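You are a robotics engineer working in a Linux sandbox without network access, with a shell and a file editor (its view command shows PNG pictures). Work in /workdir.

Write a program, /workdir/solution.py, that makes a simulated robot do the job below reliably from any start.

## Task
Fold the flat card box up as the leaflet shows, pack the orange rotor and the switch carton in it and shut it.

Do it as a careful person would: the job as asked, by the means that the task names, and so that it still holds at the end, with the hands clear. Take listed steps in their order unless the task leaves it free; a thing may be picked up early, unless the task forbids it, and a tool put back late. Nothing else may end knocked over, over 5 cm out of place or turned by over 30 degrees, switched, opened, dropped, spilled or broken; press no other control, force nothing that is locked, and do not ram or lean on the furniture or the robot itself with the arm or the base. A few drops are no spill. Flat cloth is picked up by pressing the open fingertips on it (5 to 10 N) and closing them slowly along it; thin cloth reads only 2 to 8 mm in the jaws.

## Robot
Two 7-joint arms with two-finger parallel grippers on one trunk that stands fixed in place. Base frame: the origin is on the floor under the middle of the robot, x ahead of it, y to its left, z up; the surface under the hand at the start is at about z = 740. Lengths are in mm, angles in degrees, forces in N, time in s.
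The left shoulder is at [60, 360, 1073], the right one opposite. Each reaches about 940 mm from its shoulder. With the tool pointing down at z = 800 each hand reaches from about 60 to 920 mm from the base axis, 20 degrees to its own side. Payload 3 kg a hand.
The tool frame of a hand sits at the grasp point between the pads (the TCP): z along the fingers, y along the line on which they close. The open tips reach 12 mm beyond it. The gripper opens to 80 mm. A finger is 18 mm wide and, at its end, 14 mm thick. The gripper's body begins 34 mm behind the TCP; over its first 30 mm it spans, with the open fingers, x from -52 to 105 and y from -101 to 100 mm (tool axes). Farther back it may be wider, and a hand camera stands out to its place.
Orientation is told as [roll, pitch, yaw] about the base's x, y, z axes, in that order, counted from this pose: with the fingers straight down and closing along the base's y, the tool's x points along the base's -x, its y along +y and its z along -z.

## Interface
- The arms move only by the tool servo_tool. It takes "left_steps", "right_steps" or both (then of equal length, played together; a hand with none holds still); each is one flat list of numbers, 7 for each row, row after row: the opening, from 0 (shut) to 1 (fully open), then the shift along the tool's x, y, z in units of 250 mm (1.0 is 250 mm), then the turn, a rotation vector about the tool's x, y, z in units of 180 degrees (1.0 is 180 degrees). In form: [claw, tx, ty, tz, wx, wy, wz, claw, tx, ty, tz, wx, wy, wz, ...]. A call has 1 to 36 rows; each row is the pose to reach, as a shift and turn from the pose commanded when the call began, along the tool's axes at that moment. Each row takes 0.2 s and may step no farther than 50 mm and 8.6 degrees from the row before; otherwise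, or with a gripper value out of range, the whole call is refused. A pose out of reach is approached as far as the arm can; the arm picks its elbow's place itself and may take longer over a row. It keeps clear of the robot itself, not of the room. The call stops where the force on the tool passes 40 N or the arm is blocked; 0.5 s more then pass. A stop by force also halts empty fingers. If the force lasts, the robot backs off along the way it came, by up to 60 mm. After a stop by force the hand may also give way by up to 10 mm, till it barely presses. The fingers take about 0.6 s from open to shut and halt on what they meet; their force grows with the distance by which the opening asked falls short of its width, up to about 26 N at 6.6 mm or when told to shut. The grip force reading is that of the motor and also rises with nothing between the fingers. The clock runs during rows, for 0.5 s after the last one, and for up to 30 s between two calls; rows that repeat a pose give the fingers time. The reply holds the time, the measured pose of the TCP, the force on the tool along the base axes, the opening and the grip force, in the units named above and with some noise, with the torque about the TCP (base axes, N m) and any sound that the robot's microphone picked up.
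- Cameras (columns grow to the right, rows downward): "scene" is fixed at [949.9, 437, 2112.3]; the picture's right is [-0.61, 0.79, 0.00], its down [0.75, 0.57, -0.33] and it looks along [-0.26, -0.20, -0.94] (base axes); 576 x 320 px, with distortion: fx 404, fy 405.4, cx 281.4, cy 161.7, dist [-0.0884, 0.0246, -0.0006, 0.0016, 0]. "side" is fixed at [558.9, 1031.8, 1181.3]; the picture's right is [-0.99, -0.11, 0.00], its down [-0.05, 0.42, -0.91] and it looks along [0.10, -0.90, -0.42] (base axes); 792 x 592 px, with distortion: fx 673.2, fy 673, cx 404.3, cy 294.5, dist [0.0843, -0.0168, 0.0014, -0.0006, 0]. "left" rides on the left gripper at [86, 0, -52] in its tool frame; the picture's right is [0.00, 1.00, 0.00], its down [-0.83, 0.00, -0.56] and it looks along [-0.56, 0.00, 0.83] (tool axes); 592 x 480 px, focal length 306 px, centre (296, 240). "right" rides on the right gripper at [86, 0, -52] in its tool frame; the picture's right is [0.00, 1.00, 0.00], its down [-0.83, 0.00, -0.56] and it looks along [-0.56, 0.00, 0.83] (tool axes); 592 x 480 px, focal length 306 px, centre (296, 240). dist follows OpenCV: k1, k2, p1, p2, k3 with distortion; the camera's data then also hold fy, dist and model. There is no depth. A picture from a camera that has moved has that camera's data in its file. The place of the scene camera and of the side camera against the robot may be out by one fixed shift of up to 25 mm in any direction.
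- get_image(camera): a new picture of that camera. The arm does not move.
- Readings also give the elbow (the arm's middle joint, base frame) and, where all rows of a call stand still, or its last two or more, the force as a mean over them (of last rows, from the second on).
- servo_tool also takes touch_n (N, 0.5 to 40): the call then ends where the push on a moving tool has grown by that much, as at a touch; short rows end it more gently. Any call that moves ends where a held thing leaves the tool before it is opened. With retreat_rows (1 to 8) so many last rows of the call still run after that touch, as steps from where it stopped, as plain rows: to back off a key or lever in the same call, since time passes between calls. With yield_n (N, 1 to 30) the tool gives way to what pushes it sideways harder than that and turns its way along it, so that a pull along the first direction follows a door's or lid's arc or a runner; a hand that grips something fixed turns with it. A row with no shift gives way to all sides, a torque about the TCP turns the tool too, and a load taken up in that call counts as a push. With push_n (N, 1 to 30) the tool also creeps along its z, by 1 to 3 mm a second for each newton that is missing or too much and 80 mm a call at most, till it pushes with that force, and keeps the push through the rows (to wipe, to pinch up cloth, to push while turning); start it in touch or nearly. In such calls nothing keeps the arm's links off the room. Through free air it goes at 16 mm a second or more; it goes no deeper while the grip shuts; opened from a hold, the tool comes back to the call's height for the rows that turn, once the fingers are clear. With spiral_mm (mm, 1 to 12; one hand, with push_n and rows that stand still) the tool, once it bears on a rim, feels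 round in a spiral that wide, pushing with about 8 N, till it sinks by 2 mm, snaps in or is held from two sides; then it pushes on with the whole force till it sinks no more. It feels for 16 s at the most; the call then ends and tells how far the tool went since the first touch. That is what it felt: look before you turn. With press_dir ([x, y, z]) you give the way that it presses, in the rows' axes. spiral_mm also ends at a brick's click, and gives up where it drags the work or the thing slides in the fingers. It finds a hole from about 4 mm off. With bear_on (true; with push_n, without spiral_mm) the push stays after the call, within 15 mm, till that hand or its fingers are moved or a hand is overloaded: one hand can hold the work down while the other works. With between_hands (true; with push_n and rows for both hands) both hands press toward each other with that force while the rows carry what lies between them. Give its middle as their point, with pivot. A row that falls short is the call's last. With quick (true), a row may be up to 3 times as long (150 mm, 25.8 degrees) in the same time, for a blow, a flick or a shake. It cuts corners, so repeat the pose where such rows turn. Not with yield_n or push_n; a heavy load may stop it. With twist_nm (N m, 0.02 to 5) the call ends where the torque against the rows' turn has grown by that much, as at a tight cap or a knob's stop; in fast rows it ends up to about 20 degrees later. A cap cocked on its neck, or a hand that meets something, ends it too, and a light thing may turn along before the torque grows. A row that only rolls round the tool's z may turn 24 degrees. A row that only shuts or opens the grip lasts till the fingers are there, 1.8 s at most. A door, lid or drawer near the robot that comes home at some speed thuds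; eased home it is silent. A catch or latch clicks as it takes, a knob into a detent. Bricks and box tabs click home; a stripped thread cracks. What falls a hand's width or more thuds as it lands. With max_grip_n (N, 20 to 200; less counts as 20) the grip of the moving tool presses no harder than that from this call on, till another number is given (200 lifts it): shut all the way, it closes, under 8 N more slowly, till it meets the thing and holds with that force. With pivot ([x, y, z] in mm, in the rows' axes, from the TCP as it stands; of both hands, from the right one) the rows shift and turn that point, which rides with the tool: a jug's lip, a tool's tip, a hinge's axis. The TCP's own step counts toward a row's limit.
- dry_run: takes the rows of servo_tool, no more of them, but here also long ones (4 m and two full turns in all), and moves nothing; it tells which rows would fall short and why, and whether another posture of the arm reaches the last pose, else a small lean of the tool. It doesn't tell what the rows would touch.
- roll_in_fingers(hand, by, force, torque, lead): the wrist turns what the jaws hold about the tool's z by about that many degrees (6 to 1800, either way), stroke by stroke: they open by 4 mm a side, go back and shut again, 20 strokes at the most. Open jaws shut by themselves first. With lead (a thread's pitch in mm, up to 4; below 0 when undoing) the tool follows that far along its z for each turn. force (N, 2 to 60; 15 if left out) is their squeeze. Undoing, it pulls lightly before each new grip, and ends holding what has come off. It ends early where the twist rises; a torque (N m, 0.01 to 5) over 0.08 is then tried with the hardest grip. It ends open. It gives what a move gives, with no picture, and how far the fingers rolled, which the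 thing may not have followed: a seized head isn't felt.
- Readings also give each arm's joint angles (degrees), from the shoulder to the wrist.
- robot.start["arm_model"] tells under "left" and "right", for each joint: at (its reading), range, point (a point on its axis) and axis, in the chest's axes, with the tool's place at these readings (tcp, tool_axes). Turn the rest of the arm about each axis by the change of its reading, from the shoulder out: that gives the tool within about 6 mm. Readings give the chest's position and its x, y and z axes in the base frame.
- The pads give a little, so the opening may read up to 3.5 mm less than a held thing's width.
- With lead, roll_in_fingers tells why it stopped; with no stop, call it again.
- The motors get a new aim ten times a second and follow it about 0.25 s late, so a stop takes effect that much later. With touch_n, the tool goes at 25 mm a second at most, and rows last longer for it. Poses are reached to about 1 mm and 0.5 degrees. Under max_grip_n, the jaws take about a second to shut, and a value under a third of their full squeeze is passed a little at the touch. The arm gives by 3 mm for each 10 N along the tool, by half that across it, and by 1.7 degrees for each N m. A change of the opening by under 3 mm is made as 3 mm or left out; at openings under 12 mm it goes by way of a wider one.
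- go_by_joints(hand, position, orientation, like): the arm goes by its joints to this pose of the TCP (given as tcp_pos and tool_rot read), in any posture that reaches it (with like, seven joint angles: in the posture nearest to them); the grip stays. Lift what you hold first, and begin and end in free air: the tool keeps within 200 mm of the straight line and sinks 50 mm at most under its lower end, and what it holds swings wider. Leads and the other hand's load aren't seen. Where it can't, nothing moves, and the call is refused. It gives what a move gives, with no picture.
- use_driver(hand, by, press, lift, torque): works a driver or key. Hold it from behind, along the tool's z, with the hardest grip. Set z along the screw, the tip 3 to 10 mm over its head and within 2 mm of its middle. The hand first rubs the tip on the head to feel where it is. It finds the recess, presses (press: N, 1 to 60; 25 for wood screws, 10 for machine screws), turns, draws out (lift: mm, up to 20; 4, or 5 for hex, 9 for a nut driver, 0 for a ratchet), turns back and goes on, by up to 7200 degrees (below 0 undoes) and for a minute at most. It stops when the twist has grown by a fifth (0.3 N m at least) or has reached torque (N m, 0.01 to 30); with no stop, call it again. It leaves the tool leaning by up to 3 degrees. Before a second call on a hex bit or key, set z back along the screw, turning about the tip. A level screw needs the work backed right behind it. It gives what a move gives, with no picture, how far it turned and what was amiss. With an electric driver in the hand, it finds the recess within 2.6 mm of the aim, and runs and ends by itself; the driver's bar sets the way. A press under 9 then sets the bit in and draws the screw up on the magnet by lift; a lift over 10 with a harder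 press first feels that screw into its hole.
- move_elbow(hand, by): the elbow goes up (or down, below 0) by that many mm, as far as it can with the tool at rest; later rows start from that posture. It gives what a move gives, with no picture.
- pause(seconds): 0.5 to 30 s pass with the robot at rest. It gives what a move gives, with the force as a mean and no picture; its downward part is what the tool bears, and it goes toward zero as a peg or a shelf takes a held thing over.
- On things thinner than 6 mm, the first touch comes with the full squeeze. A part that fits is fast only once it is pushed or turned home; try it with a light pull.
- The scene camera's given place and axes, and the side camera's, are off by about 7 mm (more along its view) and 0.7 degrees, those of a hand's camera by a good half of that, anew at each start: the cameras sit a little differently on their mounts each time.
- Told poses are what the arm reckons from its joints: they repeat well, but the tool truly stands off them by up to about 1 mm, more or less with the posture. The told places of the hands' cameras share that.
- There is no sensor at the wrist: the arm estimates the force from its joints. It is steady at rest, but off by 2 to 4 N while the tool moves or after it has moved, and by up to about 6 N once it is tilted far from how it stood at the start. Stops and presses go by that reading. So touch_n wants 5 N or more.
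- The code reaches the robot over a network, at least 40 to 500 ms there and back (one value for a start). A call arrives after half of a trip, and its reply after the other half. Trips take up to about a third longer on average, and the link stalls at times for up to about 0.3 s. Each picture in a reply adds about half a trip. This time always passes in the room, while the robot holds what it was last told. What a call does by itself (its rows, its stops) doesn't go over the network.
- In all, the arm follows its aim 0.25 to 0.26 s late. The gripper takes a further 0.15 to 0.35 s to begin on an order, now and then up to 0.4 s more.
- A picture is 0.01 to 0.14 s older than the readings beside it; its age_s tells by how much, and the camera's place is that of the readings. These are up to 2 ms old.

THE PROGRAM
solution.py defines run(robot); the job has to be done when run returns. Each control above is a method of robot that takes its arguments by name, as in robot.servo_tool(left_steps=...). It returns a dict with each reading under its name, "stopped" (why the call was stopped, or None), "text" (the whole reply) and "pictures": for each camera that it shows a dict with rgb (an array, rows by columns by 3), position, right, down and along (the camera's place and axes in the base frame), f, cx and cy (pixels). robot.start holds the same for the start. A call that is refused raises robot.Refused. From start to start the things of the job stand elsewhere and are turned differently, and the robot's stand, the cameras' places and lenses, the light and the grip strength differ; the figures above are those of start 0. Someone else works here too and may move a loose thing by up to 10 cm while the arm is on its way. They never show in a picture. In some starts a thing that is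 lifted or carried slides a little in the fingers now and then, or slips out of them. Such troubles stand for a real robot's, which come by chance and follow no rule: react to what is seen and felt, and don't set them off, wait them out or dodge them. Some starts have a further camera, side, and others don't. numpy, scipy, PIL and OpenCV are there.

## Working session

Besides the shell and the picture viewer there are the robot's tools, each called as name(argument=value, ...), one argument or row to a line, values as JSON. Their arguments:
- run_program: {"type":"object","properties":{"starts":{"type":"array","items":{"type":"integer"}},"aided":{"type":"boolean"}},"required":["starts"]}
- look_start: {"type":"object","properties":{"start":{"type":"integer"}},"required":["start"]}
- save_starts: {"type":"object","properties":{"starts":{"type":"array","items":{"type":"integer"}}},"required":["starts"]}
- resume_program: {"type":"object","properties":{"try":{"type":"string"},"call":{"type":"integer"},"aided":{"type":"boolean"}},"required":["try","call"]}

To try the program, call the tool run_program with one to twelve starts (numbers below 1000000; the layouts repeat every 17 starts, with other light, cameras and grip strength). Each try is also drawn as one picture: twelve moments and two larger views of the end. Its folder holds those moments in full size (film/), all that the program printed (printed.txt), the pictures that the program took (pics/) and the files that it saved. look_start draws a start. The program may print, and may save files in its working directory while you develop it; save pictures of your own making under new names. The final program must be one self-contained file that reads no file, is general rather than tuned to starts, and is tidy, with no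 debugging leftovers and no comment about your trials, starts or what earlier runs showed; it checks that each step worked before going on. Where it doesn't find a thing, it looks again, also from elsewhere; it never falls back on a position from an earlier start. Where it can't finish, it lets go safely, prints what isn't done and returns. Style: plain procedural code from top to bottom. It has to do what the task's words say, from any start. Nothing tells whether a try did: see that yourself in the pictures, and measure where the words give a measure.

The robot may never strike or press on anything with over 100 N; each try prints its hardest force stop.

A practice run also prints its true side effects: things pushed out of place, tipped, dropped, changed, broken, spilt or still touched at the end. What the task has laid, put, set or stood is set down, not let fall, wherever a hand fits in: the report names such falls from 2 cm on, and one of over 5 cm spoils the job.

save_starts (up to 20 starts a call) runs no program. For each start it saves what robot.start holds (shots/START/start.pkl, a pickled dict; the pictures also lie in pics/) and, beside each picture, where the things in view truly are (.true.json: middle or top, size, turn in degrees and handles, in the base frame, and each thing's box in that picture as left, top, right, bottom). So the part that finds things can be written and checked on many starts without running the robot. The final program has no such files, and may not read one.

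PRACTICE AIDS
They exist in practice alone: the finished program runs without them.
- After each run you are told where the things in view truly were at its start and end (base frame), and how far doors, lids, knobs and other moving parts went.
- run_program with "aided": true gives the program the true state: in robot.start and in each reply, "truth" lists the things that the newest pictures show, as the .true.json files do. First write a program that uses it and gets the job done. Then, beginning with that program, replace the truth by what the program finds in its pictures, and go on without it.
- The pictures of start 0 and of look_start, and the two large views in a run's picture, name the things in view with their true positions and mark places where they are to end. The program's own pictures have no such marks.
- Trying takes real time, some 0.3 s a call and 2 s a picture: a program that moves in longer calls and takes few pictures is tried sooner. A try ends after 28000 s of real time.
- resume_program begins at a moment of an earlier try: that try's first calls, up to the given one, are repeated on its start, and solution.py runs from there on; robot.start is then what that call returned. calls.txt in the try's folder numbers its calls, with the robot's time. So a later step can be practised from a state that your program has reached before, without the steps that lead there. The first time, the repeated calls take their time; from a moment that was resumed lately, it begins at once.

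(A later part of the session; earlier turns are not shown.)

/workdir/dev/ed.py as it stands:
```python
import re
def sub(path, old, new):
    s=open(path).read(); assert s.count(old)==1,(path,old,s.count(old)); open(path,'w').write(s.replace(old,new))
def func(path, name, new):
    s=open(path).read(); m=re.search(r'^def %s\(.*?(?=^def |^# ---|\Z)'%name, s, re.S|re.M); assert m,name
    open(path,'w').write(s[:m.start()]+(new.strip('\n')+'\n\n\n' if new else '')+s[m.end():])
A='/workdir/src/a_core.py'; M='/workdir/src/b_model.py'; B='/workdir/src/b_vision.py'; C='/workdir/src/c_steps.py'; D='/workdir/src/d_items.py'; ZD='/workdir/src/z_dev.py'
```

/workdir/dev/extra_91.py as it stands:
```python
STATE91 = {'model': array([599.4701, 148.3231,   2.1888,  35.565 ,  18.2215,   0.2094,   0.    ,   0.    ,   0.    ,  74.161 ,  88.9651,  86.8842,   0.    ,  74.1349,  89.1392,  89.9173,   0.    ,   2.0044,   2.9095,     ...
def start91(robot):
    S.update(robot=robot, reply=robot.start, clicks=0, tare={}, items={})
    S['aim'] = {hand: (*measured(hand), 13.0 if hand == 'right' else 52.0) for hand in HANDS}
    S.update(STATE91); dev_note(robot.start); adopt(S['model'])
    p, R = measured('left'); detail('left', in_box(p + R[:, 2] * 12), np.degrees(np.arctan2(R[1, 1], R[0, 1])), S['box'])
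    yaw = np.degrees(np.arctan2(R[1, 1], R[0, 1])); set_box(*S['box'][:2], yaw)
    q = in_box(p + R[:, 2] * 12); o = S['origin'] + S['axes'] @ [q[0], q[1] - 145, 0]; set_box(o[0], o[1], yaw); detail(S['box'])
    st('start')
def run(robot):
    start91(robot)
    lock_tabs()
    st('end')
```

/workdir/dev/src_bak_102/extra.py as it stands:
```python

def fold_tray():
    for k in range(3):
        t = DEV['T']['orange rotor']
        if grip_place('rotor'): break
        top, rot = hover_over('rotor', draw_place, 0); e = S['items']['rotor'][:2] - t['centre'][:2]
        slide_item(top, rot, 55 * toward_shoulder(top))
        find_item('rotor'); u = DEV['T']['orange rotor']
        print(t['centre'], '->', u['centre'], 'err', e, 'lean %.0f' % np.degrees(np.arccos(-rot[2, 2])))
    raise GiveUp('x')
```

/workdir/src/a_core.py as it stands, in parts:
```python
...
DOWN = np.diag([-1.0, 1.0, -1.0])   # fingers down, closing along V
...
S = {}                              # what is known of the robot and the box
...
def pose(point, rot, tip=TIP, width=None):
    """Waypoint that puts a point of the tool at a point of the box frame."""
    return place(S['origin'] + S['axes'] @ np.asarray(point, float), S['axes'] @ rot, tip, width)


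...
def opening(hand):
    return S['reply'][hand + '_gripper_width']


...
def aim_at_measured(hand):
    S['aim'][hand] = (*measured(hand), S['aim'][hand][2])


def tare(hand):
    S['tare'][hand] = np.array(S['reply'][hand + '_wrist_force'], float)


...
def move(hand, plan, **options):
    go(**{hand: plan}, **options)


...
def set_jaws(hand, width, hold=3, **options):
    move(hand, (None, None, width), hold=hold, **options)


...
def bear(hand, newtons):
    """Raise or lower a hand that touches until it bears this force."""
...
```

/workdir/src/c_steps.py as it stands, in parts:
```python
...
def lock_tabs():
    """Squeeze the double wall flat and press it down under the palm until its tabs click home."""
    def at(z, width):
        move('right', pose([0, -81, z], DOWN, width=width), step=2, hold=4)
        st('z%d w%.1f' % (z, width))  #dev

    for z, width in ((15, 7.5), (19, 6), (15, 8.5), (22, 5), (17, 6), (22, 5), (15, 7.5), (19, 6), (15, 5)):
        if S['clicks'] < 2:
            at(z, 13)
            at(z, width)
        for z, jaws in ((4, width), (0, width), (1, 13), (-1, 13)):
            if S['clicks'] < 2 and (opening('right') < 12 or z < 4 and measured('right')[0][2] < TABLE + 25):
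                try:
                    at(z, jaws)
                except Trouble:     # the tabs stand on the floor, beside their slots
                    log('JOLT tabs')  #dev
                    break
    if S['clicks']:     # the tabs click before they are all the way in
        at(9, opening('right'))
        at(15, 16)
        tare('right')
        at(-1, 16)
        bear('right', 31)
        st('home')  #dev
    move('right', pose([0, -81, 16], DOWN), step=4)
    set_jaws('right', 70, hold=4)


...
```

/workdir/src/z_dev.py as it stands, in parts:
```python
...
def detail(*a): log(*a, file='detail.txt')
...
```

```bash
cd /workdir; cp dev/extra_91.py src/extra.py; cat >> src/extra.py <<'EOF'
def lock_tabs():
    def at(z, width):
        move('right', pose([0, -81, z], DOWN, width=width), step=2, hold=4)
        st('z%d w%.1f' % (z, width))
    for z, width in ((15, 7.5), (19, 6), (15, 8.5)):
        if S['clicks'] < 2:
            at(z, 13)
            at(z, width)
            tare('right')
            at(2, width)
            for jaws in (width, 13):
                if S['clicks'] < 2:
                    set_jaws('right', jaws, hold=12, push_n=30)
                    aim_at_measured('right')
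                    st('push %.1f' % jaws)
                    detail(S['reply']['text'][:300].replace('\n', ' | '))
EOF
./mk vision
```

```text
(no output)
```

resume_program(
  try="109_start91",
  call=256,
  aided=true,
)

```text
start 91: the program crashed; ended at 483 s after 8 calls; force stops 1, the hardest at 44 N; side effects: spares front is still touched; spares inner is still touched; spares roll is still touched; picture: runs/114_start91/film.png
truly, at the start (base frame, mm): flat card box middle [696.0, 204.0, 741.0], turned 1.0 degrees; orange rotor middle [760.0, -114.0, 749.0], turned -116.0 degrees; flat card box inside top [696.0, 205.0, 743.0], turned 1.0 degrees; switch carton middle [602.0, -73.0, 749.0], turned -101.0 degrees; flat card box left back ear middle [577.0, 314.0, 741.0], turned to 0.0 degrees (shut 90.0, open 0.0); flat card box left side middle [578.0, 202.0, 741.0], turned to 0.0 degrees (shut 90.0, open 0.0); flat card box left lid wing middle [585.0, 427.0, 741.0], turned to 0.0 degrees (shut 90.0, open 0.0); flat card box left front ear middle [580.0, 89.0, 741.0], turned to -0.0 degrees (shut 90.0, open 0.0); flat card box back wall middle [695.0, 317.0, 741.0], turned to -0.0 degrees (shut 90.0, open 0.0); flat card box lid middle [693.0, 425.0, 741.0], turned to 0.0 degrees (shut 90.0, open 0.0); flat card box front wall middle [698.0, 90.0, 741.0], turned to -0.0 degrees (shut 90.0, open 0.0); flat card box wall top middle [699.0, 61.0, 741.0], turned to -0.0 degrees (shut 90.0, open 0.0); flat card box inner wall middle [699.0, 31.0, 741.0], turned to -0.0 degrees (shut 90.0, open 0.0); red t-shirt middle [754.0, -760.0, 742.0], its own corners (two of the hem, then the upper outer ends) [[494.0, -943.0, 742.0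], [494.0, -578.0, 743.0], [881.0, -486.0, 743.0], [881.0, -1035.0, 743.0]], the middle of its top edge [978.0, -760.0, 742.0], 100% lying open; flat card box right back ear middle [813.0, 318.0, 741.0], turned to 0.0 degrees (shut 90.0, open 0.0); flat card box lid flap middle [691.0, 528.0, 741.0], turned to 0.0 degrees (shut 90.0, open 0.0)
truly, at the end (base frame, mm): flat card box middle [601.0, 150.0, 741.0], turned 2.0 degrees; orange rotor middle [760.0, -114.0, 749.0], turned -116.0 degrees; flat card box inside top [601.0, 152.0, 743.0], turned 2.0 degrees; switch carton middle [546.0, -170.0, 749.0], turned -100.0 degrees; flat card box front wall middle [605.0, 64.0, 768.0], turned to 90.3 degrees (shut 90.0, open 0.0); flat card box inner wall middle [604.0, 70.0, 770.0], turned to 108.1 degrees (shut 90.0, open 0.0); flat card box wall top middle [605.0, 67.0, 796.0], turned to 72.1 degrees (shut 90.0, open 0.0); flat card box left front ear middle [542.0, 65.0, 769.0], turned to 89.8 degrees (shut 90.0, open 0.0); flat card box back wall middle [597.0, 264.0, 742.0], turned to 0.0 degrees (shut 90.0, open 0.0); flat card box left back ear middle [535.0, 232.0, 769.0], turned to 87.2 degrees (shut 90.0, open 0.0); flat card box right back ear middle [661.0, 235.0, 769.0], turned to 91.7 degrees (shut 90.0, open 0.0); flat card box right side middle [693.0, 154.0, 768.0], turned to 88.5 degrees (shut 90.0, open 0.0); flat card box left side middle [509.0, 147.0, 768.0], turned to 88.5 degrees (shut 90.0, open 0.0); flat card box lid middle [592.0, 371.0, 741.0], turned to -0.0 degrees (shut 90.0, open 0.0); flat card box left lid wing middle [485.0, 371.0, 742.0], turned to 0.1 degrees (shut 90.0, open 0.0); flat card box right lid wing middle [700.0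, 379.0, 742.0], turned to 0.1 degrees (shut 90.0, open 0.0)
truly, parts that move: flat card box left back ear turns from 90 (shut) to 0 (open) degrees: 0 at the start, 0 to 87.5 on the way, 87.2 at the end; flat card box left side turns from 90 (shut) to 0 (open) degrees: 0 at the start, 0 to 88.5 on the way, 88.5 at the end; flat card box left lid wing turns from 90 (shut) to 0 (open) degrees: 0 at the start, 0 to 0.1 on the way, 0.1 at the end; flat card box left front ear turns from 90 (shut) to 0 (open) degrees: -0 at the start, -0 to 90.1 on the way, 89.8 at the end; flat card box back wall turns from 90 (shut) to 0 (open) degrees: -0 at the start, -0.1 to 0.2 on the way, 0 at the end; flat card box lid turns from 90 (shut) to 0 (open) degrees: 0 at the start, -0.1 to 0.1 on the way, -0 at the end; flat card box front wall turns from 90 (shut) to 0 (open) degrees: -0 at the start, -0 to 90.5 on the way, 90.3 at the end; flat card box wall top turns from 90 (shut) to 0 (open) degrees: -0 at the start, -0 to 72.1 on the way, 72.1 at the end
Traceback (most recent call last):
  File "solution.py", line 1702, in run
    lock_tabs()
    ~~~~~~~~~^^
  File "solution.py", line 1713, in lock_tabs
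    at(2, width)
    ~~^^^^^^^^^^
  File "solution.py", line 1706, in at
    move('right', pose([0, -81, z], DOWN, width=width), step=2, hold=4)
    ~~~~^^^^^^^^^^^^^^^^^^^^^^^^^^^^^^^^^^^^^^^^^^^^^^^^^^^^^^^^^^^^^^^
  File "solution.py", line 190, in move
    go(**{hand: plan}, **options)
    ~~^^^^^^^^^^^^^^^^^^^^^^^^^^^
  File "solution.py", line 176, in go
    raise Trouble(reply['stopped'].split(' (the readings')[0])
<run_path>.Trouble: stopped in row 9 (right hand): the force on the tool passed its limit at 44 N
```

```bash
cd /workdir; dev/RR 114_start91 1 60 330
```

```text
left [ 0.5 143.3 98.7] 2.3294040597984833 [599.5 148.3 2.2]
[600.4 146.7 2.3]
start L(2 -2 0) R 0 -81 13.4 F 0 1 4 w14 | 1 0 y2 Ns=88 Fs=88 NF=90 NB=88 FB=92 fw=90 wt=61 iw=113
z15 w13.0 L(2 -2 0) R 0 -81 14.4 F 0 0 1 w13 | 0 0 y2 iw=114
z15 w7.5 L(2 -2 0) R 0 -81 14.3 F 0 0 1 w9 | 0 2 y2 iw=118
z2 w7.5 L(2 -2 0) R 0 -81 13.9 F -6 -6 24 w9 | 0 2 y2 
push 7.5 L(1 -2 0) R 1 -80 12.2 F -7 -9 30 w9 | 1 3 y2 wt=65 iw=115
clock: 473.0 | left_tcp_pos: [593.7, 295.1, 850.8] | left_tool_rot: [0.1, -17.1, -87.7] | left_wrist_force: [1.5, -2.0, -0.2] | left_mean force: [1.66, -2.08, -0.28] | left_wrist_torque: [0.32, 0.16, 
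push 13.0 L(1 -2 0) R 2 -78 11.8 F -7 -4 30 w13 | 1 3 y2 wt=69 iw=106
clock: 476.4 | left_tcp_pos: [593.7, 295.2, 850.8] | left_tool_rot: [0.1, -17.1, -87.7] | left_wrist_force: [1.5, -2.0, -0.2] | left_mean force: [1.6, -2.03, -0.2] | left_wrist_torque: [0.3, 0.15, 0.0
z19 w13.0 L(1 -2 0) R 1 -80 12.0 F 5 5 14 w14 | 1 3 y2 
z19 w6.0 L(1 -2 0) R 1 -81 11.8 F 3 1 16 w9 | 1 2 y2 wt=71 iw=109
 >> row 9 (right hand): the force on the tool passed its limit at 44 N 
```

```bash
cd /workdir; dev/RR 111_start91 1 80 | tail -22; for r in runs/109_*; do echo "# $r"; grep -n -E "z(4|0|1|-1) w|click" $r/detail.txt | sed -E 's/ t=[0-9]+//; s/sw[-0-9\/]+ //; s/  */ /g; s/L [-0-9. ]+F ([-0-9 ]+) w[0-9]+ //; s/#[0-9]+ //' | cut -c1-110 | head -8; done | head -120
```

```text
z22 w13.0 L(2 -1 0) R 0 -81 21.9 F 1 1 -1 w13 | 0 0 y2 t2 wt=65 bw=1 lid=1
z22 w5.0 L(1 -1 0) R 0 -81 21.6 F 1 1 0 w9 | 0 2 y2 t1 wt=70 iw=110 bw=-1 lid=-0
z4 w5.0 L(1 -1 0) R 1 -81 12.6 F -4 -3 18 w9 | 1 2 y2 
z0 w5.0 L(2 -1 0) R 1 -80 12.6 F -7 -5 26 w9 | 1 2 y2 
 >> row 4 (right hand): the force on the tool passed its limit at 40 N 
 >> row 3 (right hand): the held thing left the tool
z15 w13.0 L(2 0 0) R 0 -81 14.6 F 1 -1 0 w12 | -1 0 y3 t1 wt=68 iw=108 bw=0
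z15 w7.5 L(2 0 0) R 0 -82 14.4 F 0 0 1 w9 | 0 1 y2 wt=70 iw=110
z4 w7.5 L(1 0 0) R 1 -81 12.4 F -4 -3 18 w9 | 1 2 y2 
z0 w7.5 L(1 0 0) R 1 -80 12.4 F -5 -6 25 w9 | 1 2 y2 
z1 w13.0 L(1 0 0) R 1 -79 11.8 F -5 -2 21 w13 | 1 2 y2 NF=90 FF=90 wt=69 iw=107
z-1 w13.0 L(1 0 0) R 1 -79 11.8 F -5 -3 24 w13 | 1 2 y2 
z19 w13.0 L(1 -1 0) R 0 -81 18.5 F 1 1 0 w13 | 0 0 y2 t2 wt=66 iw=109 lid=1
z19 w6.0 L(0 0 0) R 0 -81 18.2 F 1 1 0 w9 | 0 2 y2 NF=90 FF=90 wt=71 bw=-1 lid=-0
z4 w6.0 L(0 -1 0) R 1 -81 12.6 F -4 -3 17 w9 | 0 3 y2 
z0 w6.0 L(0 0 0) R 1 -81 12.5 F -8 -6 25 w9 | 0 3 y2 
 >> heard: click, click
z1 w13.0 L(1 1 0) R 2 -79 10.7 F -1 -2 19 w13 | 2 3 y2 NB=87 FB=91 wt=80 iw=100
z9 w13.2 L(1 1 0) R 1 -80 10.9 F 1 1 4 w13 | 1 3 y2 
z15 w16.0 L(0 1 0) R 0 -81 15.0 F 1 1 1 w16 | 1 3 y2 
z-1 w16.0 L(1 1 0) R 1 -79 10.5 F -6 -3 23 w16 | 1 3 y2 Ns=89 Fs=89 wt=81 iw=98
end L(0 1 0) R 0 -81 16.0 F 0 1 0 w70 | 1 3 y2 
# runs/109_start100
# runs/109_start101
# runs/109_start111
# runs/109_start90
# runs/109_start91
# runs/109_start92
# runs/109_start93
# runs/109_start95
# runs/109_start96
# runs/109_start97
# runs/109_start98
# runs/109_start99grep: runs/109_start100/detail.txt: No such file or directory
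grep: runs/109_start101/detail.txt: No such file or directory
grep: runs/109_start111/detail.txt: No such file or directory
grep: runs/109_start90/detail.txt: No such file or directory
grep: runs/109_start91/detail.txt: No such file or directory
grep: runs/109_start92/detail.txt: No such file or directory
grep: runs/109_start93/detail.txt: No such file or directory
grep: runs/109_start95/detail.txt: No such file or directory
grep: runs/109_start96/detail.txt: No such file or directory
grep: runs/109_start97/detail.txt: No such file or directory
grep: runs/109_start98/detail.txt: No such file or directory
grep: runs/109_start99/detail.txt: No such file or directory
```

```bash
cd /workdir; cp dev/extra_91.py src/extra.py; cat >> src/extra.py <<'EOF'
def lock_tabs():
    def at(z, width):
        move('right', pose([0, -81, z], DOWN, width=width), step=2, hold=4)
        st('z%d w%.1f %.1f' % (z, width, opening('right')))
    for z, width in ((15, 12), (15, 11), (15, 10), (15, 9), (15, 8)):
        if S['clicks'] < 2:
            at(z, opening('right'))
            at(z, 16)
            at(z, width)
            at(4, width)
            at(-1.5, width)
EOF
./mk vision
```

```text
(no output)
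```

resume_program(
  try="109_start91",
  call=256,
  aided=true,
)

```text
start 91: the program ran to its end; ended at 502 s after 17 calls; force stops 0; side effects: spares front is still touched; spares roll is still touched; picture: runs/115_start91/film.png
truly, at the start (base frame, mm): flat card box middle [696.0, 204.0, 741.0], turned 1.0 degrees; orange rotor middle [760.0, -114.0, 749.0], turned -116.0 degrees; flat card box inside top [696.0, 205.0, 743.0], turned 1.0 degrees; switch carton middle [602.0, -73.0, 749.0], turned -101.0 degrees; flat card box left back ear middle [577.0, 314.0, 741.0], turned to 0.0 degrees (shut 90.0, open 0.0); flat card box left side middle [578.0, 202.0, 741.0], turned to 0.0 degrees (shut 90.0, open 0.0); flat card box left lid wing middle [585.0, 427.0, 741.0], turned to 0.0 degrees (shut 90.0, open 0.0); flat card box left front ear middle [580.0, 89.0, 741.0], turned to -0.0 degrees (shut 90.0, open 0.0); flat card box back wall middle [695.0, 317.0, 741.0], turned to -0.0 degrees (shut 90.0, open 0.0); flat card box lid middle [693.0, 425.0, 741.0], turned to 0.0 degrees (shut 90.0, open 0.0); flat card box front wall middle [698.0, 90.0, 741.0], turned to -0.0 degrees (shut 90.0, open 0.0); flat card box wall top middle [699.0, 61.0, 741.0], turned to -0.0 degrees (shut 90.0, open 0.0); flat card box inner wall middle [699.0, 31.0, 741.0], turned to -0.0 degrees (shut 90.0, open 0.0); red t-shirt middle [754.0, -760.0, 742.0], its own corners (two of the hem, then the upper outer ends) [[494.0, -943.0, 742.0], [494.0, -578.0, 743.0], [881.0, -486.0, 743.0], [881.0, -1035.0, 743.0]], the middle of its top edge [978.0, -760.0, 742.0], 100% lying open; flat card box right back ear middle [813.0, 318.0, 741.0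], turned to 0.0 degrees (shut 90.0, open 0.0); flat card box lid flap middle [691.0, 528.0, 741.0], turned to 0.0 degrees (shut 90.0, open 0.0)
truly, at the end (base frame, mm): flat card box middle [600.0, 150.0, 742.0], turned 2.0 degrees; orange rotor middle [760.0, -114.0, 749.0], turned -116.0 degrees; flat card box inside top [600.0, 152.0, 743.0], turned 2.0 degrees; switch carton middle [546.0, -170.0, 749.0], turned -100.0 degrees; flat card box front wall middle [603.0, 64.0, 768.0], turned to 90.0 degrees (shut 90.0, open 0.0); flat card box inner wall middle [603.0, 71.0, 770.0], turned to 100.2 degrees (shut 90.0, open 0.0); flat card box wall top middle [603.0, 67.0, 795.0], turned to 78.9 degrees (shut 90.0, open 0.0); flat card box left front ear middle [541.0, 65.0, 769.0], turned to 89.6 degrees (shut 90.0, open 0.0); flat card box back wall middle [596.0, 263.0, 742.0], turned to -0.0 degrees (shut 90.0, open 0.0); flat card box left back ear middle [534.0, 233.0, 769.0], turned to 87.1 degrees (shut 90.0, open 0.0); flat card box right back ear middle [660.0, 235.0, 769.0], turned to 91.5 degrees (shut 90.0, open 0.0); flat card box right side middle [692.0, 154.0, 768.0], turned to 88.8 degrees (shut 90.0, open 0.0); flat card box left side middle [508.0, 147.0, 768.0], turned to 88.8 degrees (shut 90.0, open 0.0); flat card box lid middle [592.0, 371.0, 742.0], turned to 0.0 degrees (shut 90.0, open 0.0); flat card box left lid wing middle [484.0, 371.0, 742.0], turned to 0.1 degrees (shut 90.0, open 0.0); flat card box right lid wing middle [699.0, 379.0, 742.0], turned to 0.1 degrees (shut 90.0, open 0.0)
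truly, parts that move: flat card box left back ear turns from 90 (shut) to 0 (open) degrees: 0 at the start, 0 to 87.5 on the way, 87.1 at the end; flat card box left side turns from 90 (shut) to 0 (open) degrees: 0 at the start, 0 to 88.8 on the way, 88.8 at the end; flat card box left lid wing turns from 90 (shut) to 0 (open) degrees: 0 at the start, 0 to 0.1 on the way, 0.1 at the end; flat card box left front ear turns from 90 (shut) to 0 (open) degrees: -0 at the start, -0 to 89.9 on the way, 89.6 at the end; flat card box back wall turns from 90 (shut) to 0 (open) degrees: -0 at the start, -0.1 to 0.5 on the way, -0 at the end; flat card box lid turns from 90 (shut) to 0 (open) degrees: 0 at the start, -0.1 to 0.4 on the way, 0 at the end; flat card box front wall turns from 90 (shut) to 0 (open) degrees: -0 at the start, -0 to 90.3 on the way, 90 at the end; flat card box wall top turns from 90 (shut) to 0 (open) degrees: -0 at the start, -0 to 79.9 on the way, 78.9 at the end
```

```bash
cd /workdir; dev/RR 115_start91 3 60 130
```

```text
start L(2 -2 0) R 0 -81 13.4 F 0 1 4 w14 | 1 0 y2 Ns=88 Fs=88 NF=90 NB=88 FB=92 fw=90 wt=61 iw=113
z15 w13.6 13.6 L(2 -2 0) R -1 -81 14.4 F 0 1 1 w14 | -1 0 y2 
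z15 w16.0 15.2 L(2 -2 0) R 0 -81 14.5 F 1 0 2 w15 | 0 0 y2 wt=59
z15 w12.0 11.2 L(2 -2 0) R -1 -81 14.5 F 1 0 1 w11 | 0 2 y2 iw=117
z4 w12.0 12.0 L(2 -2 0) R 0 -80 12.5 F -4 -5 18 w12 | 0 2 y2 wt=63 iw=113
z-1 w12.0 12.4 L(2 -2 0) R 1 -80 12.0 F -8 -8 28 w12 | 0 2 y2 wt=69 iw=107
z15 w12.4 12.8 L(2 -2 0) R -1 -80 14.3 F 1 1 0 w13 | 0 1 y2 t1 wt=66 iw=109
z15 w16.0 16.0 L(2 -2 0) R -1 -80 14.3 F 1 1 0 w16 | 0 0 y2 wt=63 iw=108
z15 w11.0 10.4 L(2 -2 -1) R -1 -80 14.1 F 2 1 0 w10 | 0 2 y2 wt=61 iw=117
z4 w11.0 9.2 L(2 -3 0) R 0 -80 12.5 F -4 -4 18 w9 | 0 3 y2 wt=64 iw=116
z-1 w11.0 9.6 L(2 -2 0) R 1 -79 11.7 F -6 -4 26 w10 | 0 4 y2 wt=71 iw=109
 >> heard: click, click
z15 w9.6 9.6 L(2 -2 0) R -1 -81 14.1 F 1 1 0 w10 | -1 2 y2 t1 wt=80 iw=100
z15 w16.0 16.0 L(2 -2 0) R -1 -81 14.1 F 1 1 0 w16 | -1 2 y2 
z15 w10.0 10.0 L(2 -2 0) R -1 -81 14.1 F 1 1 0 w10 | -1 2 y2 
 >> row 6 (right hand): the held thing left the tool
z4 w10.0 10.0 L(1 -2 0) R 1 -80 10.9 F -2 -2 14 w10 | 0 3 y2 wt=79
z-1 w10.0 10.4 L(1 -2 0) R 1 -79 10.9 F -7 -3 25 w10 | 0 3 y2 
end L(1 -2 0) R 1 -79 10.9 F -7 -3 25 w10 | 0 3 y2 
```

```bash
cd /workdir; for r in runs/107_* runs/105_*; do echo "# $r"; grep -E "^(#[0-9]+ )?(B z13|z(4|0|1|-1) w)|click" $r/detail.txt | sed -E 's/ t=[0-9]+//; s/sw[-0-9\/]+ //; s/  */ /g; s/L [-0-9. ]+F ([-0-9 ]+) w[0-9]+ //; s/gap[0-9]+ [a-z0-9-]+ //' | cut -c1-100 | awk '{a[NR]=$0} END{print a[1]; print NR " lines"; for(i=(NR>4?NR-3:2);i<=NR;i++) print a[i]}'; done | head -120; cat mk
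```

```text
# runs/107_start84
B z13 w13 #242 R 1 -79 16.5 F 0 2 6 w17 
4 lines
 >> heard: click, click
z4 w7.5 #245 R 2 -81 10.7 F -2 -4 12 w10 
z-1 w16.0 #248 R 1 -79 9.6 F -5 -4 21 w16 
# runs/107_start85
B z13 w13 #244 R 0 -78 15.8 F -1 0 5 w18 
4 lines
 >> heard: click, click
z4 w7.5 #247 R 1 -81 10.3 F -2 -2 13 w9 
z-1 w16.0 #250 R 1 -79 9.3 F -5 -3 19 w16 
# runs/107_start86
B z13 w13 #225 R 1 -78 15.5 F 0 3 6 w21 
4 lines
 >> heard: click, click
z4 w6.0 #232 R 1 -80 11.0 F -1 -3 15 w10 
z-1 w16.0 #235 R 1 -79 9.6 F -7 -5 21 w16 
# runs/107_start87
B z13 w13 #237 R 1 -79 16.1 F 1 4 4 w17 
5 lines
z4 w7.5 #240 R 0 -80 15.1 F -5 -2 22 w9 
 >> heard: click, click
z0 w7.5 #241 R 1 -80 11.4 F -4 -3 23 w9 
z-1 w16.0 #244 R 1 -79 10.3 F -5 -2 20 w16 
# runs/107_start88
B z13 w13 #249 R 1 -79 16.3 F 0 -1 6 w19 
4 lines
 >> heard: click, click
z4 w6.0 #254 R 2 -80 12.4 F -1 -2 14 w9 
z-1 w16.0 #257 R 2 -79 9.8 F -3 -2 19 w15 
# runs/107_start89
B z13 w13 #227 R 1 -79 16.2 F -2 0 7 w17 
4 lines
 >> heard: click, click
z4 w7.5 #230 R 1 -80 15.3 F -9 -6 27 w9 
z-1 w16.0 #233 R 1 -79 9.7 F -7 -3 24 w16 
# runs/105_start79
B z13 w13 #240 R 0 -78 15.1 F 0 2 7 w20 
5 lines
B z13 w13 #316 R 0 -81 13.7 F 2 0 5 w15 
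 >> heard: click, click
z4 w7.5 #319 R 1 -81 11.7 F -2 -5 18 w10 
z-1 w16.0 #322 R 1 -79 10.6 F -8 -7 28 w16 
# runs/105_start80
B z13 w13 #294 R 1 -80 15.2 F 0 1 4 w20 
12 lines
z-1 w13.0 #308 R 2 -79 12.0 F -6 -5 24 w14 
 >> heard: click, click
z4 w5.0 #311 R 2 -79 10.8 F 1 -1 14 w10 
z-1 w16.0 #314 R 1 -78 10.0 F -5 -2 22 w16 
# runs/105_start81
B z13 w13 #254 R 1 -79 16.4 F -3 1 6 w18 
8 lines
z-1 w13.0 #260 R 2 -80 11.8 F -7 -6 28 w13 
 >> heard: click, click
z4 w6.0 #263 R 2 -79 10.6 F -3 -2 13 w9 
z-1 w16.0 #266 R 1 -78 9.7 F -7 -2 23 w16 
# runs/105_start82
B z13 w13 #210 R 2 -79 16.6 F -3 -1 5 w18 
4 lines
 >> heard: click, click
z4 w7.5 #213 R 2 -81 10.7 F -3 -5 15 w10 
z-1 w16.0 #216 R 2 -79 9.8 F -7 -7 21 w16 
# runs/105_start83
B z13 w13 #235 R 0 -81 14.1 F 1 4 7 w18 
4 lines
 >> heard: click, click
z4 w7.5 #238 R 1 -82 11.1 F -5 -6 17 w9 
z-1 w16.0 #241 R 1 -80 10.1 F -7 -3 25 w16 
# runs/105_start94
B z13 w13 #228 R 1 -81 13.6 F -1 2 6 w18 
4 lines
 >> heard: click, click
z4 w7.5 #231 R 1 -82 10.6 F -5 -3 15 w9 
z-1 w16.0 #234 R 1 -80 9.4 F -9 -3 22 w16 
#!/usr/bin/env python3
# mk truth|vision [run call]
import sys,glob,re
kind=sys.argv[1]
parts=['a_core','b_model','b_vision','c_steps','d_items']
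s='\n'.join(open('/workdir/src/%s.py'%p).read() for p in parts)
if len(sys.argv)>2 and sys.argv[2]=='final':
    s='\n'.join(l[4:].replace('  #undent','') if l.endswith('#undent') else l for l in s.split('\n') if not l.endswith('#dev'))
else:
    s+=open('/workdir/src/z_dev.py').read()
    tab={}
    for arg in sys.argv[2:]:
        t,c=arg.split(':'); d='/workdir/runs/'+t
        l=[l for l in open(d+'/states.txt') if l.startswith(c+' ')][0]
        clock=[float(x.split()[1]) for x in open(d+'/calls.txt') if x.split()[0]==c][0]
        tab[clock]='(%s, %s)'%(c,l.split(' ',1)[1].strip())
    s+='\nfrom numpy import array\nRESUMES={%s}\n'%', '.join('%s: %s'%kv for kv in tab.items())
    import os
    if os.path.exists('/workdir/src/extra.py'): s+=open('/workdir/src/extra.py').read()
open('/workdir/solution.py','w').write(s)
compile(s,'s','exec')
```

```bash
cd /workdir; tail -25 src/z_dev.py; grep -n "RESUMES" -B3 -A12 src/z_dev.py | head -50
```

```text
    for k, v in TN.items():
        if v in T and (abs(T[v]['now'] - DEV['shown'].get((every, k), 0)) > 0.9): DEV['shown'][every, k] = T[v]['now']; out.append('%s=%.0f' % (SH[k], T[v]['now']))
    return ' '.join(out)
def st(tag):
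    r = S['reply']; s = '%s #%d t=%.0f ' % (tag, DEV['calls'], r['clock'])
    for h in HANDS:
        p, R = measured(h); q = in_box(p + R[:, 2] * 12)
        if q[2] < 150 or 'lift' in tag: s += '%s %.0f %.0f %.1f F %.0f %.0f %.0f%s ' % (h[0].upper(), *q, *(S['axes'].T @ r[h + '_wrist_force']), ' w%.0f' % opening(h) if opening(h) > 1 else '')
    g = gap(r['left_joint angles'], r['right_joint angles'])
    s += 'sw%.0f/%.0f ' % tuple(swivel(h, r[h + '_joint angles']) for h in HANDS) + ('gap%.0f %s-%s ' % g if g[0] < 22 else '')
    if 'flat card box' in DEV['T']:
        b = DEV['T']['flat card box']; s += '| %.0f %.0f y%.0f%s ' % (*in_box(b['centre'])[:2], b['yaw'], ' t%.0f' % b['tilt'] if b['tilt'] else '') + dev_angles()
    detail(s.replace('-0 ', '0 '))
def stage(what):
    s = '%s #%d t=%.0f box %.0f %.0f %.1f ' % (''.join(w[:5] for w in what.replace('the ', '').split()), DEV['calls'], S['reply']['clock'], *S['box'])
    T = DEV['T']
    if 'flat card box' in T: s += 'e %.1f %.1f %.1f ' % tuple(S['box'] - true_box())
    for k, v in TN.items():
        tr = T[v]['now'] if v in T else None
        if abs(angle(k) - DEV['shown'].get(('v', k), 0)) > 3.5 or tr is not None and abs(tr - DEV['shown'].get(('t', k), 0)) > 3.5:
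            DEV['shown']['v', k] = angle(k); DEV['shown']['t', k] = tr or 0; s += '%s=%.0f%s ' % (SH[k], angle(k), '' if tr is None else '/%.0f' % tr)
    if any(w in what for w in ('aside', 'nearer', 'survey')): s += ' '.join('%s %.0f %.0f %.0f' % (k, *v) for k, v in S['items'].items())
    if 'survey' in what: s += ' edge %.0f' % S['edge']
    log(s); detail('==', s)
    with np.printoptions(precision=4): log(DEV['calls'], repr({k: S[k] for k in ('model', 'items', 'edge', 'work', 'clicks') if k in S}).replace('\n', ''), file='states.txt')
42-    if 'leant' in extra or 'thud' in extra or 'crack' in extra: log('   >>', extra[:120])
43-def dev_start(robot):
44-    global RESUME
45:    RESUME, STATE = RESUMES[min(RESUMES, key=lambda c: abs(c - robot.start['clock']))] if robot.start['clock'] > 1 else (0, None)
46-    dev_note(robot.start); DEV['calls'] = RESUME
47-    if RESUME:
48-        S.update(STATE); adopt(S['model']); S['margins'] = np.full((225, 325), 99.); S['views'] = [take_view(h) for h in HANDS]
49-        if S['clicks'] and angle('front wall') > 82 and angle('wall top') + angle('inner wall') > 155:
50-            S['model'][[HINGE[n] for n in NAMES[1:] if 'side' in n or 'ear' in n.split() or n in ('front wall', 'wall top', 'inner wall')]] = 89.5
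51-def true_box():
52-    T = DEV['T']; b = T['flat card box']; yaw = b['yaw']; c = np.array(b['centre'], float)
53-    ref = {'left side': (-91.5, 0), 'right side': (91.5, 0), 'front wall': (0, -86.5), 'back wall': (0, 86.5)}
54-    if abs(T.get('back wall', {'now': 9})['now']) < 1.5:
55-        ref['lid'] = (0, 139.5)
56-        if abs(T.get('lid', {'now': 9})['now']) < 1.5: ref['lid flap'] = (0, 302.4)
57-    ks = [k for k in ref if k in S['fresh']]
```

```bash
cd /workdir; for r in 105_start80 105_start81 107_start89; do grep -E "B z13 w13" runs/$r/detail.txt | sed -E 's/  */ /g' | cut -c1-200;  awk '{print $1}' runs/$r/states.txt | tr '\n' ' '; echo; done; sed -n '/^def run/,$p' src/z_dev.py | head -40; sed -n '/^def run/,$p' src/d_items.py
```

```text
B z13 w13 #294 t=475 L 0 145 95.2 F -1 0 1 w52 R 1 -80 15.2 F 0 1 4 w20 sw7/2 
4 19 26 45 59 79 98 108 126 144 162 180 202 225 245 259 320 329 359 377 412 446 470 487 506 539 
B z13 w13 #254 t=407 L 0 145 97.2 F 0 0 0 w51 R 1 -79 16.4 F -3 1 6 w18 sw2/5 
4 18 32 39 61 81 91 109 126 144 163 185 206 220 272 300 318 353 387 411 428 447 480 
B z13 w13 #227 t=419 L 0 145 97.7 F -1 -2 -1 w52 R 1 -79 16.2 F -2 0 7 w17 sw7/8 
4 20 33 40 60 78 88 106 124 142 161 181 195 239 268 286 320 354 377 394 413 446 
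def run(robot):
    S.update(robot=robot, reply=robot.start, clicks=0, tare={}, items={})
    S['aim'] = {hand: (*measured(hand), 80.0) for hand in HANDS}
    adopt(np.zeros(29))
    dev_start(robot)  #dev
    try:
        if not RESUME:  #dev
            survey()  #undent
            arrange()  #undent
        if angle('inner wall') != 89.5:  #dev
            fold_tray()  #undent
        fold_lid()
        for name in ITEMS:
            pack(name)
        attempt('shutting the lid', lid_is_shut, shut_lid, [LID])
        print('The box is folded, packed and shut.')
    except (GiveUp, Trouble, robot.Refused) as reason:
        print('Not done: %s, and all that follows it.' % reason)
        log('GIVEUP', reason)  #dev
        withdraw()
```

```bash
cd /workdir; cp dev/extra_91.py src/extra.py; cat >> src/extra.py <<'EOF'
def lock_tabs():
    def at(z, width):
        move('right', pose([0, -81, z], DOWN, width=width), step=2, hold=4)
        st('z%d w%.1f %.1f' % (z, width, opening('right')))
    for z, width in ((15, 10.5), (15, 11), (15, 10), (15, 11.5)):
        if S['clicks'] < 2:
            at(z, opening('right'))
            at(z, 15)
            at(z, width)
            tare('right')
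            at(2, width)
            bear('right', 31)
            set_jaws('right', width, hold=5)
            st('bear')
EOF
./mk vision
```

```text
(no output)
```

resume_program(
  try="109_start91",
  call=256,
  aided=true,
)

```text
start 91: the program ran to its end; ended at 516 s after 26 calls; force stops 0; side effects: spares front is still touched; spares inner is still touched; spares roll is still touched; picture: runs/116_start91/film.png
truly, at the start (base frame, mm): flat card box middle [696.0, 204.0, 741.0], turned 1.0 degrees; orange rotor middle [760.0, -114.0, 749.0], turned -116.0 degrees; flat card box inside top [696.0, 205.0, 743.0], turned 1.0 degrees; switch carton middle [602.0, -73.0, 749.0], turned -101.0 degrees; flat card box left back ear middle [577.0, 314.0, 741.0], turned to 0.0 degrees (shut 90.0, open 0.0); flat card box left side middle [578.0, 202.0, 741.0], turned to 0.0 degrees (shut 90.0, open 0.0); flat card box left lid wing middle [585.0, 427.0, 741.0], turned to 0.0 degrees (shut 90.0, open 0.0); flat card box left front ear middle [580.0, 89.0, 741.0], turned to -0.0 degrees (shut 90.0, open 0.0); flat card box back wall middle [695.0, 317.0, 741.0], turned to -0.0 degrees (shut 90.0, open 0.0); flat card box lid middle [693.0, 425.0, 741.0], turned to 0.0 degrees (shut 90.0, open 0.0); flat card box front wall middle [698.0, 90.0, 741.0], turned to -0.0 degrees (shut 90.0, open 0.0); flat card box wall top middle [699.0, 61.0, 741.0], turned to -0.0 degrees (shut 90.0, open 0.0); flat card box inner wall middle [699.0, 31.0, 741.0], turned to -0.0 degrees (shut 90.0, open 0.0); red t-shirt middle [754.0, -760.0, 742.0], its own corners (two of the hem, then the upper outer ends) [[494.0, -943.0, 742.0], [494.0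, -578.0, 743.0], [881.0, -486.0, 743.0], [881.0, -1035.0, 743.0]], the middle of its top edge [978.0, -760.0, 742.0], 100% lying open; flat card box right back ear middle [813.0, 318.0, 741.0], turned to 0.0 degrees (shut 90.0, open 0.0); flat card box lid flap middle [691.0, 528.0, 741.0], turned to 0.0 degrees (shut 90.0, open 0.0)
truly, at the end (base frame, mm): flat card box middle [600.0, 150.0, 742.0], turned 2.0 degrees; orange rotor middle [760.0, -114.0, 749.0], turned -116.0 degrees; flat card box inside top [600.0, 151.0, 743.0], turned 2.0 degrees; switch carton middle [546.0, -170.0, 749.0], turned -100.0 degrees; flat card box front wall middle [603.0, 63.0, 768.0], turned to 90.0 degrees (shut 90.0, open 0.0); flat card box inner wall middle [603.0, 70.0, 769.0], turned to 96.7 degrees (shut 90.0, open 0.0); flat card box wall top middle [603.0, 67.0, 795.0], turned to 82.5 degrees (shut 90.0, open 0.0); flat card box left front ear middle [541.0, 64.0, 769.0], turned to 89.7 degrees (shut 90.0, open 0.0); flat card box back wall middle [595.0, 263.0, 742.0], turned to -0.0 degrees (shut 90.0, open 0.0); flat card box left back ear middle [534.0, 232.0, 769.0], turned to 86.9 degrees (shut 90.0, open 0.0); flat card box right back ear middle [659.0, 235.0, 769.0], turned to 91.3 degrees (shut 90.0, open 0.0); flat card box right side middle [692.0, 153.0, 768.0], turned to 88.9 degrees (shut 90.0, open 0.0); flat card box left side middle [508.0, 146.0, 768.0], turned to 88.9 degrees (shut 90.0, open 0.0); flat card box lid middle [591.0, 371.0, 741.0], turned to 0.0 degrees (shut 90.0, open 0.0); flat card box right lid wing middle [698.0, 378.0, 742.0], turned to 0.1 degrees (shut 90.0, open 0.0); flat card box left lid wing middle [483.0, 370.0, 742.0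], turned to 0.1 degrees (shut 90.0, open 0.0)
truly, parts that move: flat card box left back ear turns from 90 (shut) to 0 (open) degrees: 0 at the start, 0 to 87.5 on the way, 86.9 at the end; flat card box left side turns from 90 (shut) to 0 (open) degrees: 0 at the start, 0 to 88.9 on the way, 88.9 at the end; flat card box left lid wing turns from 90 (shut) to 0 (open) degrees: 0 at the start, 0 to 0.1 on the way, 0.1 at the end; flat card box left front ear turns from 90 (shut) to 0 (open) degrees: -0 at the start, -0 to 90 on the way, 89.7 at the end; flat card box back wall turns from 90 (shut) to 0 (open) degrees: -0 at the start, -0.2 to 0.2 on the way, -0 at the end; flat card box lid turns from 90 (shut) to 0 (open) degrees: 0 at the start, 0 to 0.3 on the way, 0 at the end; flat card box front wall turns from 90 (shut) to 0 (open) degrees: -0 at the start, -0 to 90.5 on the way, 90 at the end; flat card box wall top turns from 90 (shut) to 0 (open) degrees: -0 at the start, -0 to 82.9 on the way, 82.5 at the end
```

resume_program(
  try="105_start80",
  call=294,
  aided=true,
)

```text
start 80: the program ran to its end; ended at 528 s after 27 calls; force stops 2, the hardest at 41 N; side effects: spares front is still touched; spares roll is still touched; picture: runs/117_start80/film.png
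truly, at the start (base frame, mm): flat card box middle [652.0, 215.0, 741.0], turned 29.0 degrees; orange rotor middle [752.0, -101.0, 749.0], turned 27.0 degrees; flat card box inside top [652.0, 217.0, 743.0], turned 29.0 degrees; switch carton middle [580.0, -40.0, 749.0], turned -43.0 degrees; flat card box back wall middle [597.0, 314.0, 741.0], turned to -0.0 degrees (shut 90.0, open 0.0); flat card box left back ear middle [494.0, 256.0, 741.0], turned to 0.0 degrees (shut 90.0, open 0.0); flat card box lid middle [544.0, 408.0, 741.0], turned to -0.0 degrees (shut 90.0, open 0.0); flat card box left lid wing middle [449.0, 359.0, 741.0], turned to 0.0 degrees (shut 90.0, open 0.0); flat card box right back ear middle [700.0, 371.0, 741.0], turned to 0.0 degrees (shut 90.0, open 0.0); flat card box left side middle [549.0, 157.0, 741.0], turned to 0.0 degrees (shut 90.0, open 0.0); flat card box right lid wing middle [636.0, 464.0, 741.0], turned to 0.0 degrees (shut 90.0, open 0.0); flat card box left front ear middle [605.0, 59.0, 741.0], turned to -0.0 degrees (shut 90.0, open 0.0); flat card box right side middle [755.0, 273.0, 741.0], turned to -0.0 degrees (shut 90.0, open 0.0); flat card box lid flap middle [493.0, 498.0, 741.0], turned to 0.0 degrees (shut 90.0, open 0.0); flat card box front wall middle [708.0, 117.0, 741.0], turned to -0.0 degrees (shut 90.0, open 0.0); flat card box inner wall middle [737.0, 65.0, 741.0], turned to -0.0 degrees (shut 90.0, open 0.0)
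truly, at the end (base frame, mm): flat card box middle [555.0, 158.0, 741.0], turned 2.0 degrees; orange rotor middle [752.0, -101.0, 749.0], turned 27.0 degrees; flat card box inside top [555.0, 159.0, 743.0], turned 2.0 degrees; switch carton middle [634.0, -135.0, 749.0], turned -43.0 degrees; flat card box front wall middle [558.0, 71.0, 768.0], turned to 89.8 degrees (shut 90.0, open 0.0); flat card box inner wall middle [558.0, 78.0, 771.0], turned to 107.5 degrees (shut 90.0, open 0.0); flat card box wall top middle [558.0, 74.0, 796.0], turned to 70.3 degrees (shut 90.0, open 0.0); flat card box left front ear middle [495.0, 72.0, 769.0], turned to 89.7 degrees (shut 90.0, open 0.0); flat card box right front ear middle [621.0, 77.0, 769.0], turned to 89.7 degrees (shut 90.0, open 0.0); flat card box back wall middle [550.0, 271.0, 741.0], turned to 0.0 degrees (shut 90.0, open 0.0); flat card box left back ear middle [489.0, 238.0, 769.0], turned to 91.2 degrees (shut 90.0, open 0.0); flat card box right back ear middle [615.0, 243.0, 769.0], turned to 91.1 degrees (shut 90.0, open 0.0); flat card box left side middle [463.0, 154.0, 768.0], turned to 88.3 degrees (shut 90.0, open 0.0); flat card box right side middle [647.0, 161.0, 768.0], turned to 88.3 degrees (shut 90.0, open 0.0); flat card box lid middle [546.0, 379.0, 742.0], turned to -0.0 degrees (shut 90.0, open 0.0); flat card box left lid wing middle [439.0, 378.0, 742.0], turned to 0.1 degrees (shut 90.0, open 0.0)
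truly, parts that move: flat card box back wall turns from 90 (shut) to 0 (open) degrees: -0 at the start, -0.1 to 0.3 on the way, 0 at the end; flat card box left back ear turns from 90 (shut) to 0 (open) degrees: 0 at the start, -1.2 to 170.4 on the way, 91.2 at the end; flat card box lid turns from 90 (shut) to 0 (open) degrees: -0 at the start, -0 to 0.1 on the way, -0 at the end; flat card box left lid wing turns from 90 (shut) to 0 (open) degrees: 0 at the start, 0 to 0.1 on the way, 0.1 at the end; flat card box right back ear turns from 90 (shut) to 0 (open) degrees: 0 at the start, -0.8 to 169.8 on the way, 91.1 at the end; flat card box left side turns from 90 (shut) to 0 (open) degrees: 0 at the start, -0.1 to 135.2 on the way, 88.3 at the end; flat card box right lid wing turns from 90 (shut) to 0 (open) degrees: 0 at the start, 0 to 0 on the way, 0 at the end; flat card box left front ear turns from 90 (shut) to 0 (open) degrees: -0 at the start, -1.2 to 161.6 on the way, 89.7 at the end
```

```bash
cd /workdir; dev/RR 116_start91 3 60 130; dev/RR 117_start80 3 60 130
```

```text
start L(2 -2 0) R 0 -81 13.4 F 0 1 4 w14 | 1 0 y2 Ns=88 Fs=88 NF=90 NB=88 FB=92 fw=90 wt=61 iw=113
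z15 w13.6 13.6 L(2 -2 0) R -1 -81 14.4 F 0 1 1 w14 | -1 0 y2 
z15 w15.0 13.6 L(2 -2 0) R -1 -81 14.4 F 0 1 1 w14 | -1 0 y2 
z15 w10.5 9.2 L(2 -2 0) R -1 -81 14.2 F 2 0 0 w9 | -1 2 y2 iw=119
z2 w10.5 9.2 L(2 -2 0) R 1 -80 12.5 F -6 -7 22 w9 | 0 3 y2 wt=64 iw=116
bear L(2 -2 -1) R 1 -80 12.0 F -7 -7 28 w10 | 0 3 y2 wt=69 iw=111
 >> row 6 (right hand): the held thing left the tool
z15 w9.6 13.6 L(2 -2 0) R 0 -81 15.0 F 0 0 1 w14 | 0 0 y2 wt=63
z15 w15.0 14.8 L(2 -2 0) R 0 -81 14.9 F 0 0 0 w15 | 0 -1 y2 wt=61
z15 w11.0 14.0 L(2 -2 -1) R 0 -81 14.9 F 0 0 1 w14 | 0 0 y2 iw=113
z2 w11.0 9.2 L(2 -3 0) R 1 -80 11.9 F -3 -2 19 w9 | 1 3 y2 wt=71 iw=109
bear L(2 -3 0) R 2 -80 11.6 F -7 -5 31 w9 | 1 3 y2 wt=74 iw=107
 >> heard: click, click
z15 w9.2 9.6 L(2 -3 0) R 0 -82 14.4 F 1 -1 -1 w10 | -1 1 y2 t1 Ns=89 Fs=89 wt=83 iw=98
z15 w15.0 15.6 L(2 -3 0) R 0 -81 15.3 F 0 0 0 w16 | -1 1 y2 wt=82
z15 w10.0 9.6 L(2 -2 0) R 0 -81 15.3 F 0 0 0 w10 | -1 2 y2 iw=98
z2 w10.0 10.0 L(2 -3 1) R 1 -81 10.7 F -4 -3 18 w10 | -1 2 y2 
bear L(2 -3 1) R 2 -80 10.5 F -7 -6 29 w10 | 0 3 y2 wt=82 iw=97
end L(2 -3 1) R 2 -80 10.5 F -7 -6 29 w10 | 0 3 y2 
start L(-1 0 1) R 2 -79 15.0 F 0 1 4 w20 | 1 -1 y3 Ns=89 Fs=89 NF=90 FF=90 NB=92 FB=92 fw=89 wt=86 iw=79
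z15 w20.0 22.7 L(-1 0 1) R -1 -82 12.8 F 1 0 0 w23 | 1 -4 y2 wt=88 iw=76
z15 w15.0 18.6 L(-1 0 1) R -1 -81 13.0 F 2 -1 2 w19 | 1 -3 y2 NF=90 FF=90 fw=90 wt=77 iw=90
z15 w10.5 14.6 L(-1 0 1) R -1 -82 13.2 F 1 -1 2 w15 | 1 -1 y2 wt=70 iw=102
z2 w10.5 14.6 L(-1 0 0) R 0 -81 11.9 F -8 -6 24 w15 | 1 0 y2 
bear L(-1 0 0) R 1 -81 11.9 F -6 -7 32 w14 | 2 0 y2 
z15 w14.3 15.1 L(-1 0 0) R -1 -82 12.9 F 1 0 0 w15 | 0 -1 y2 wt=72
z15 w15.0 15.1 L(-1 0 0) R -1 -82 13.0 F 1 0 0 w15 | 1 -1 y2 
z15 w11.0 14.0 L(-1 0 0) R -1 -82 13.0 F 1 0 0 w14 | 0 0 y2 
z2 w11.0 14.0 L(-1 0 0) R 0 -81 11.9 F -6 -5 23 w14 | 1 1 y2 iw=103
bear L(-1 0 0) R 1 -80 12.0 F -6 -7 30 w14 | 1 1 y2 
z15 w14.0 14.3 L(-1 0 0) R -1 -81 12.6 F 1 1 0 w14 | 0 1 y2 NF=90 FF=90 wt=70 iw=109
z15 w15.0 14.3 L(-1 0 0) R -1 -81 12.6 F 1 1 0 w14 | 0 1 y2 
z15 w10.0 10.8 L(-1 0 0) R -1 -81 12.9 F 2 0 0 w11 | 0 2 y2 
z2 w10.0 11.1 L(-1 0 1) R 0 -81 12.2 F -6 -4 23 w11 | 1 2 y2 
bear L(-1 0 1) R 1 -80 12.1 F -6 -5 29 w11 | 1 2 y2 
z15 w11.1 11.1 L(-1 0 0) R -1 -82 12.2 F 2 1 0 w11 | 1 1 y2 
z15 w15.0 15.1 L(-1 0 0) R -1 -82 12.2 F 2 1 0 w15 | 1 1 y2 
z15 w11.5 11.3 L(-1 0 0) R -1 -82 12.2 F 2 1 0 w11 | 1 1 y2 
z2 w11.5 11.9 L(-1 0 0) R 0 -81 12.1 F -6 -4 24 w12 | 1 2 y2 iw=108
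bear L(-1 0 0) R 1 -80 12.0 F -7 -5 29 w12 | 2 3 y2 
end L(-1 0 0) R 1 -80 12.0 F -7 -5 29 w12 | 2 3 y2 
```

```bash
cd /workdir; cp -r src dev/src_bak_113; rm dev/src_bak_113/extra.py; cp dev/extra_91.py src/extra.py; python3 - <<'EOF'
exec(open('dev/ed.py').read())
sub(C, """    for z, width in ((15, 7.5), (19, 6), (15, 8.5), (22, 5), (17, 6), (22, 5), (15, 7.5), (19, 6), (15, 5)):
        if S['clicks'] < 2:
            at(z, 13)
            at(z, width)
        for z, jaws in ((4, width), (0, width), (1, 13), (-1, 13)):
""", """    squeezes = [(15, 7.5), (19, 6), (15, 11), (15, 8.5), (22, 5), (15, 11), (17, 6)]
    for z, width in 2 * squeezes:
        if S['clicks'] < 2:
            at(z, max(13, width + 4.5))
            at(z, width)
        for z, jaws in ((4, width), (-1.5, width), (8, width), (0, width), (1, 13), (-1, 13)):
""")
EOF
./mk vision
```

```text
(no output)
```

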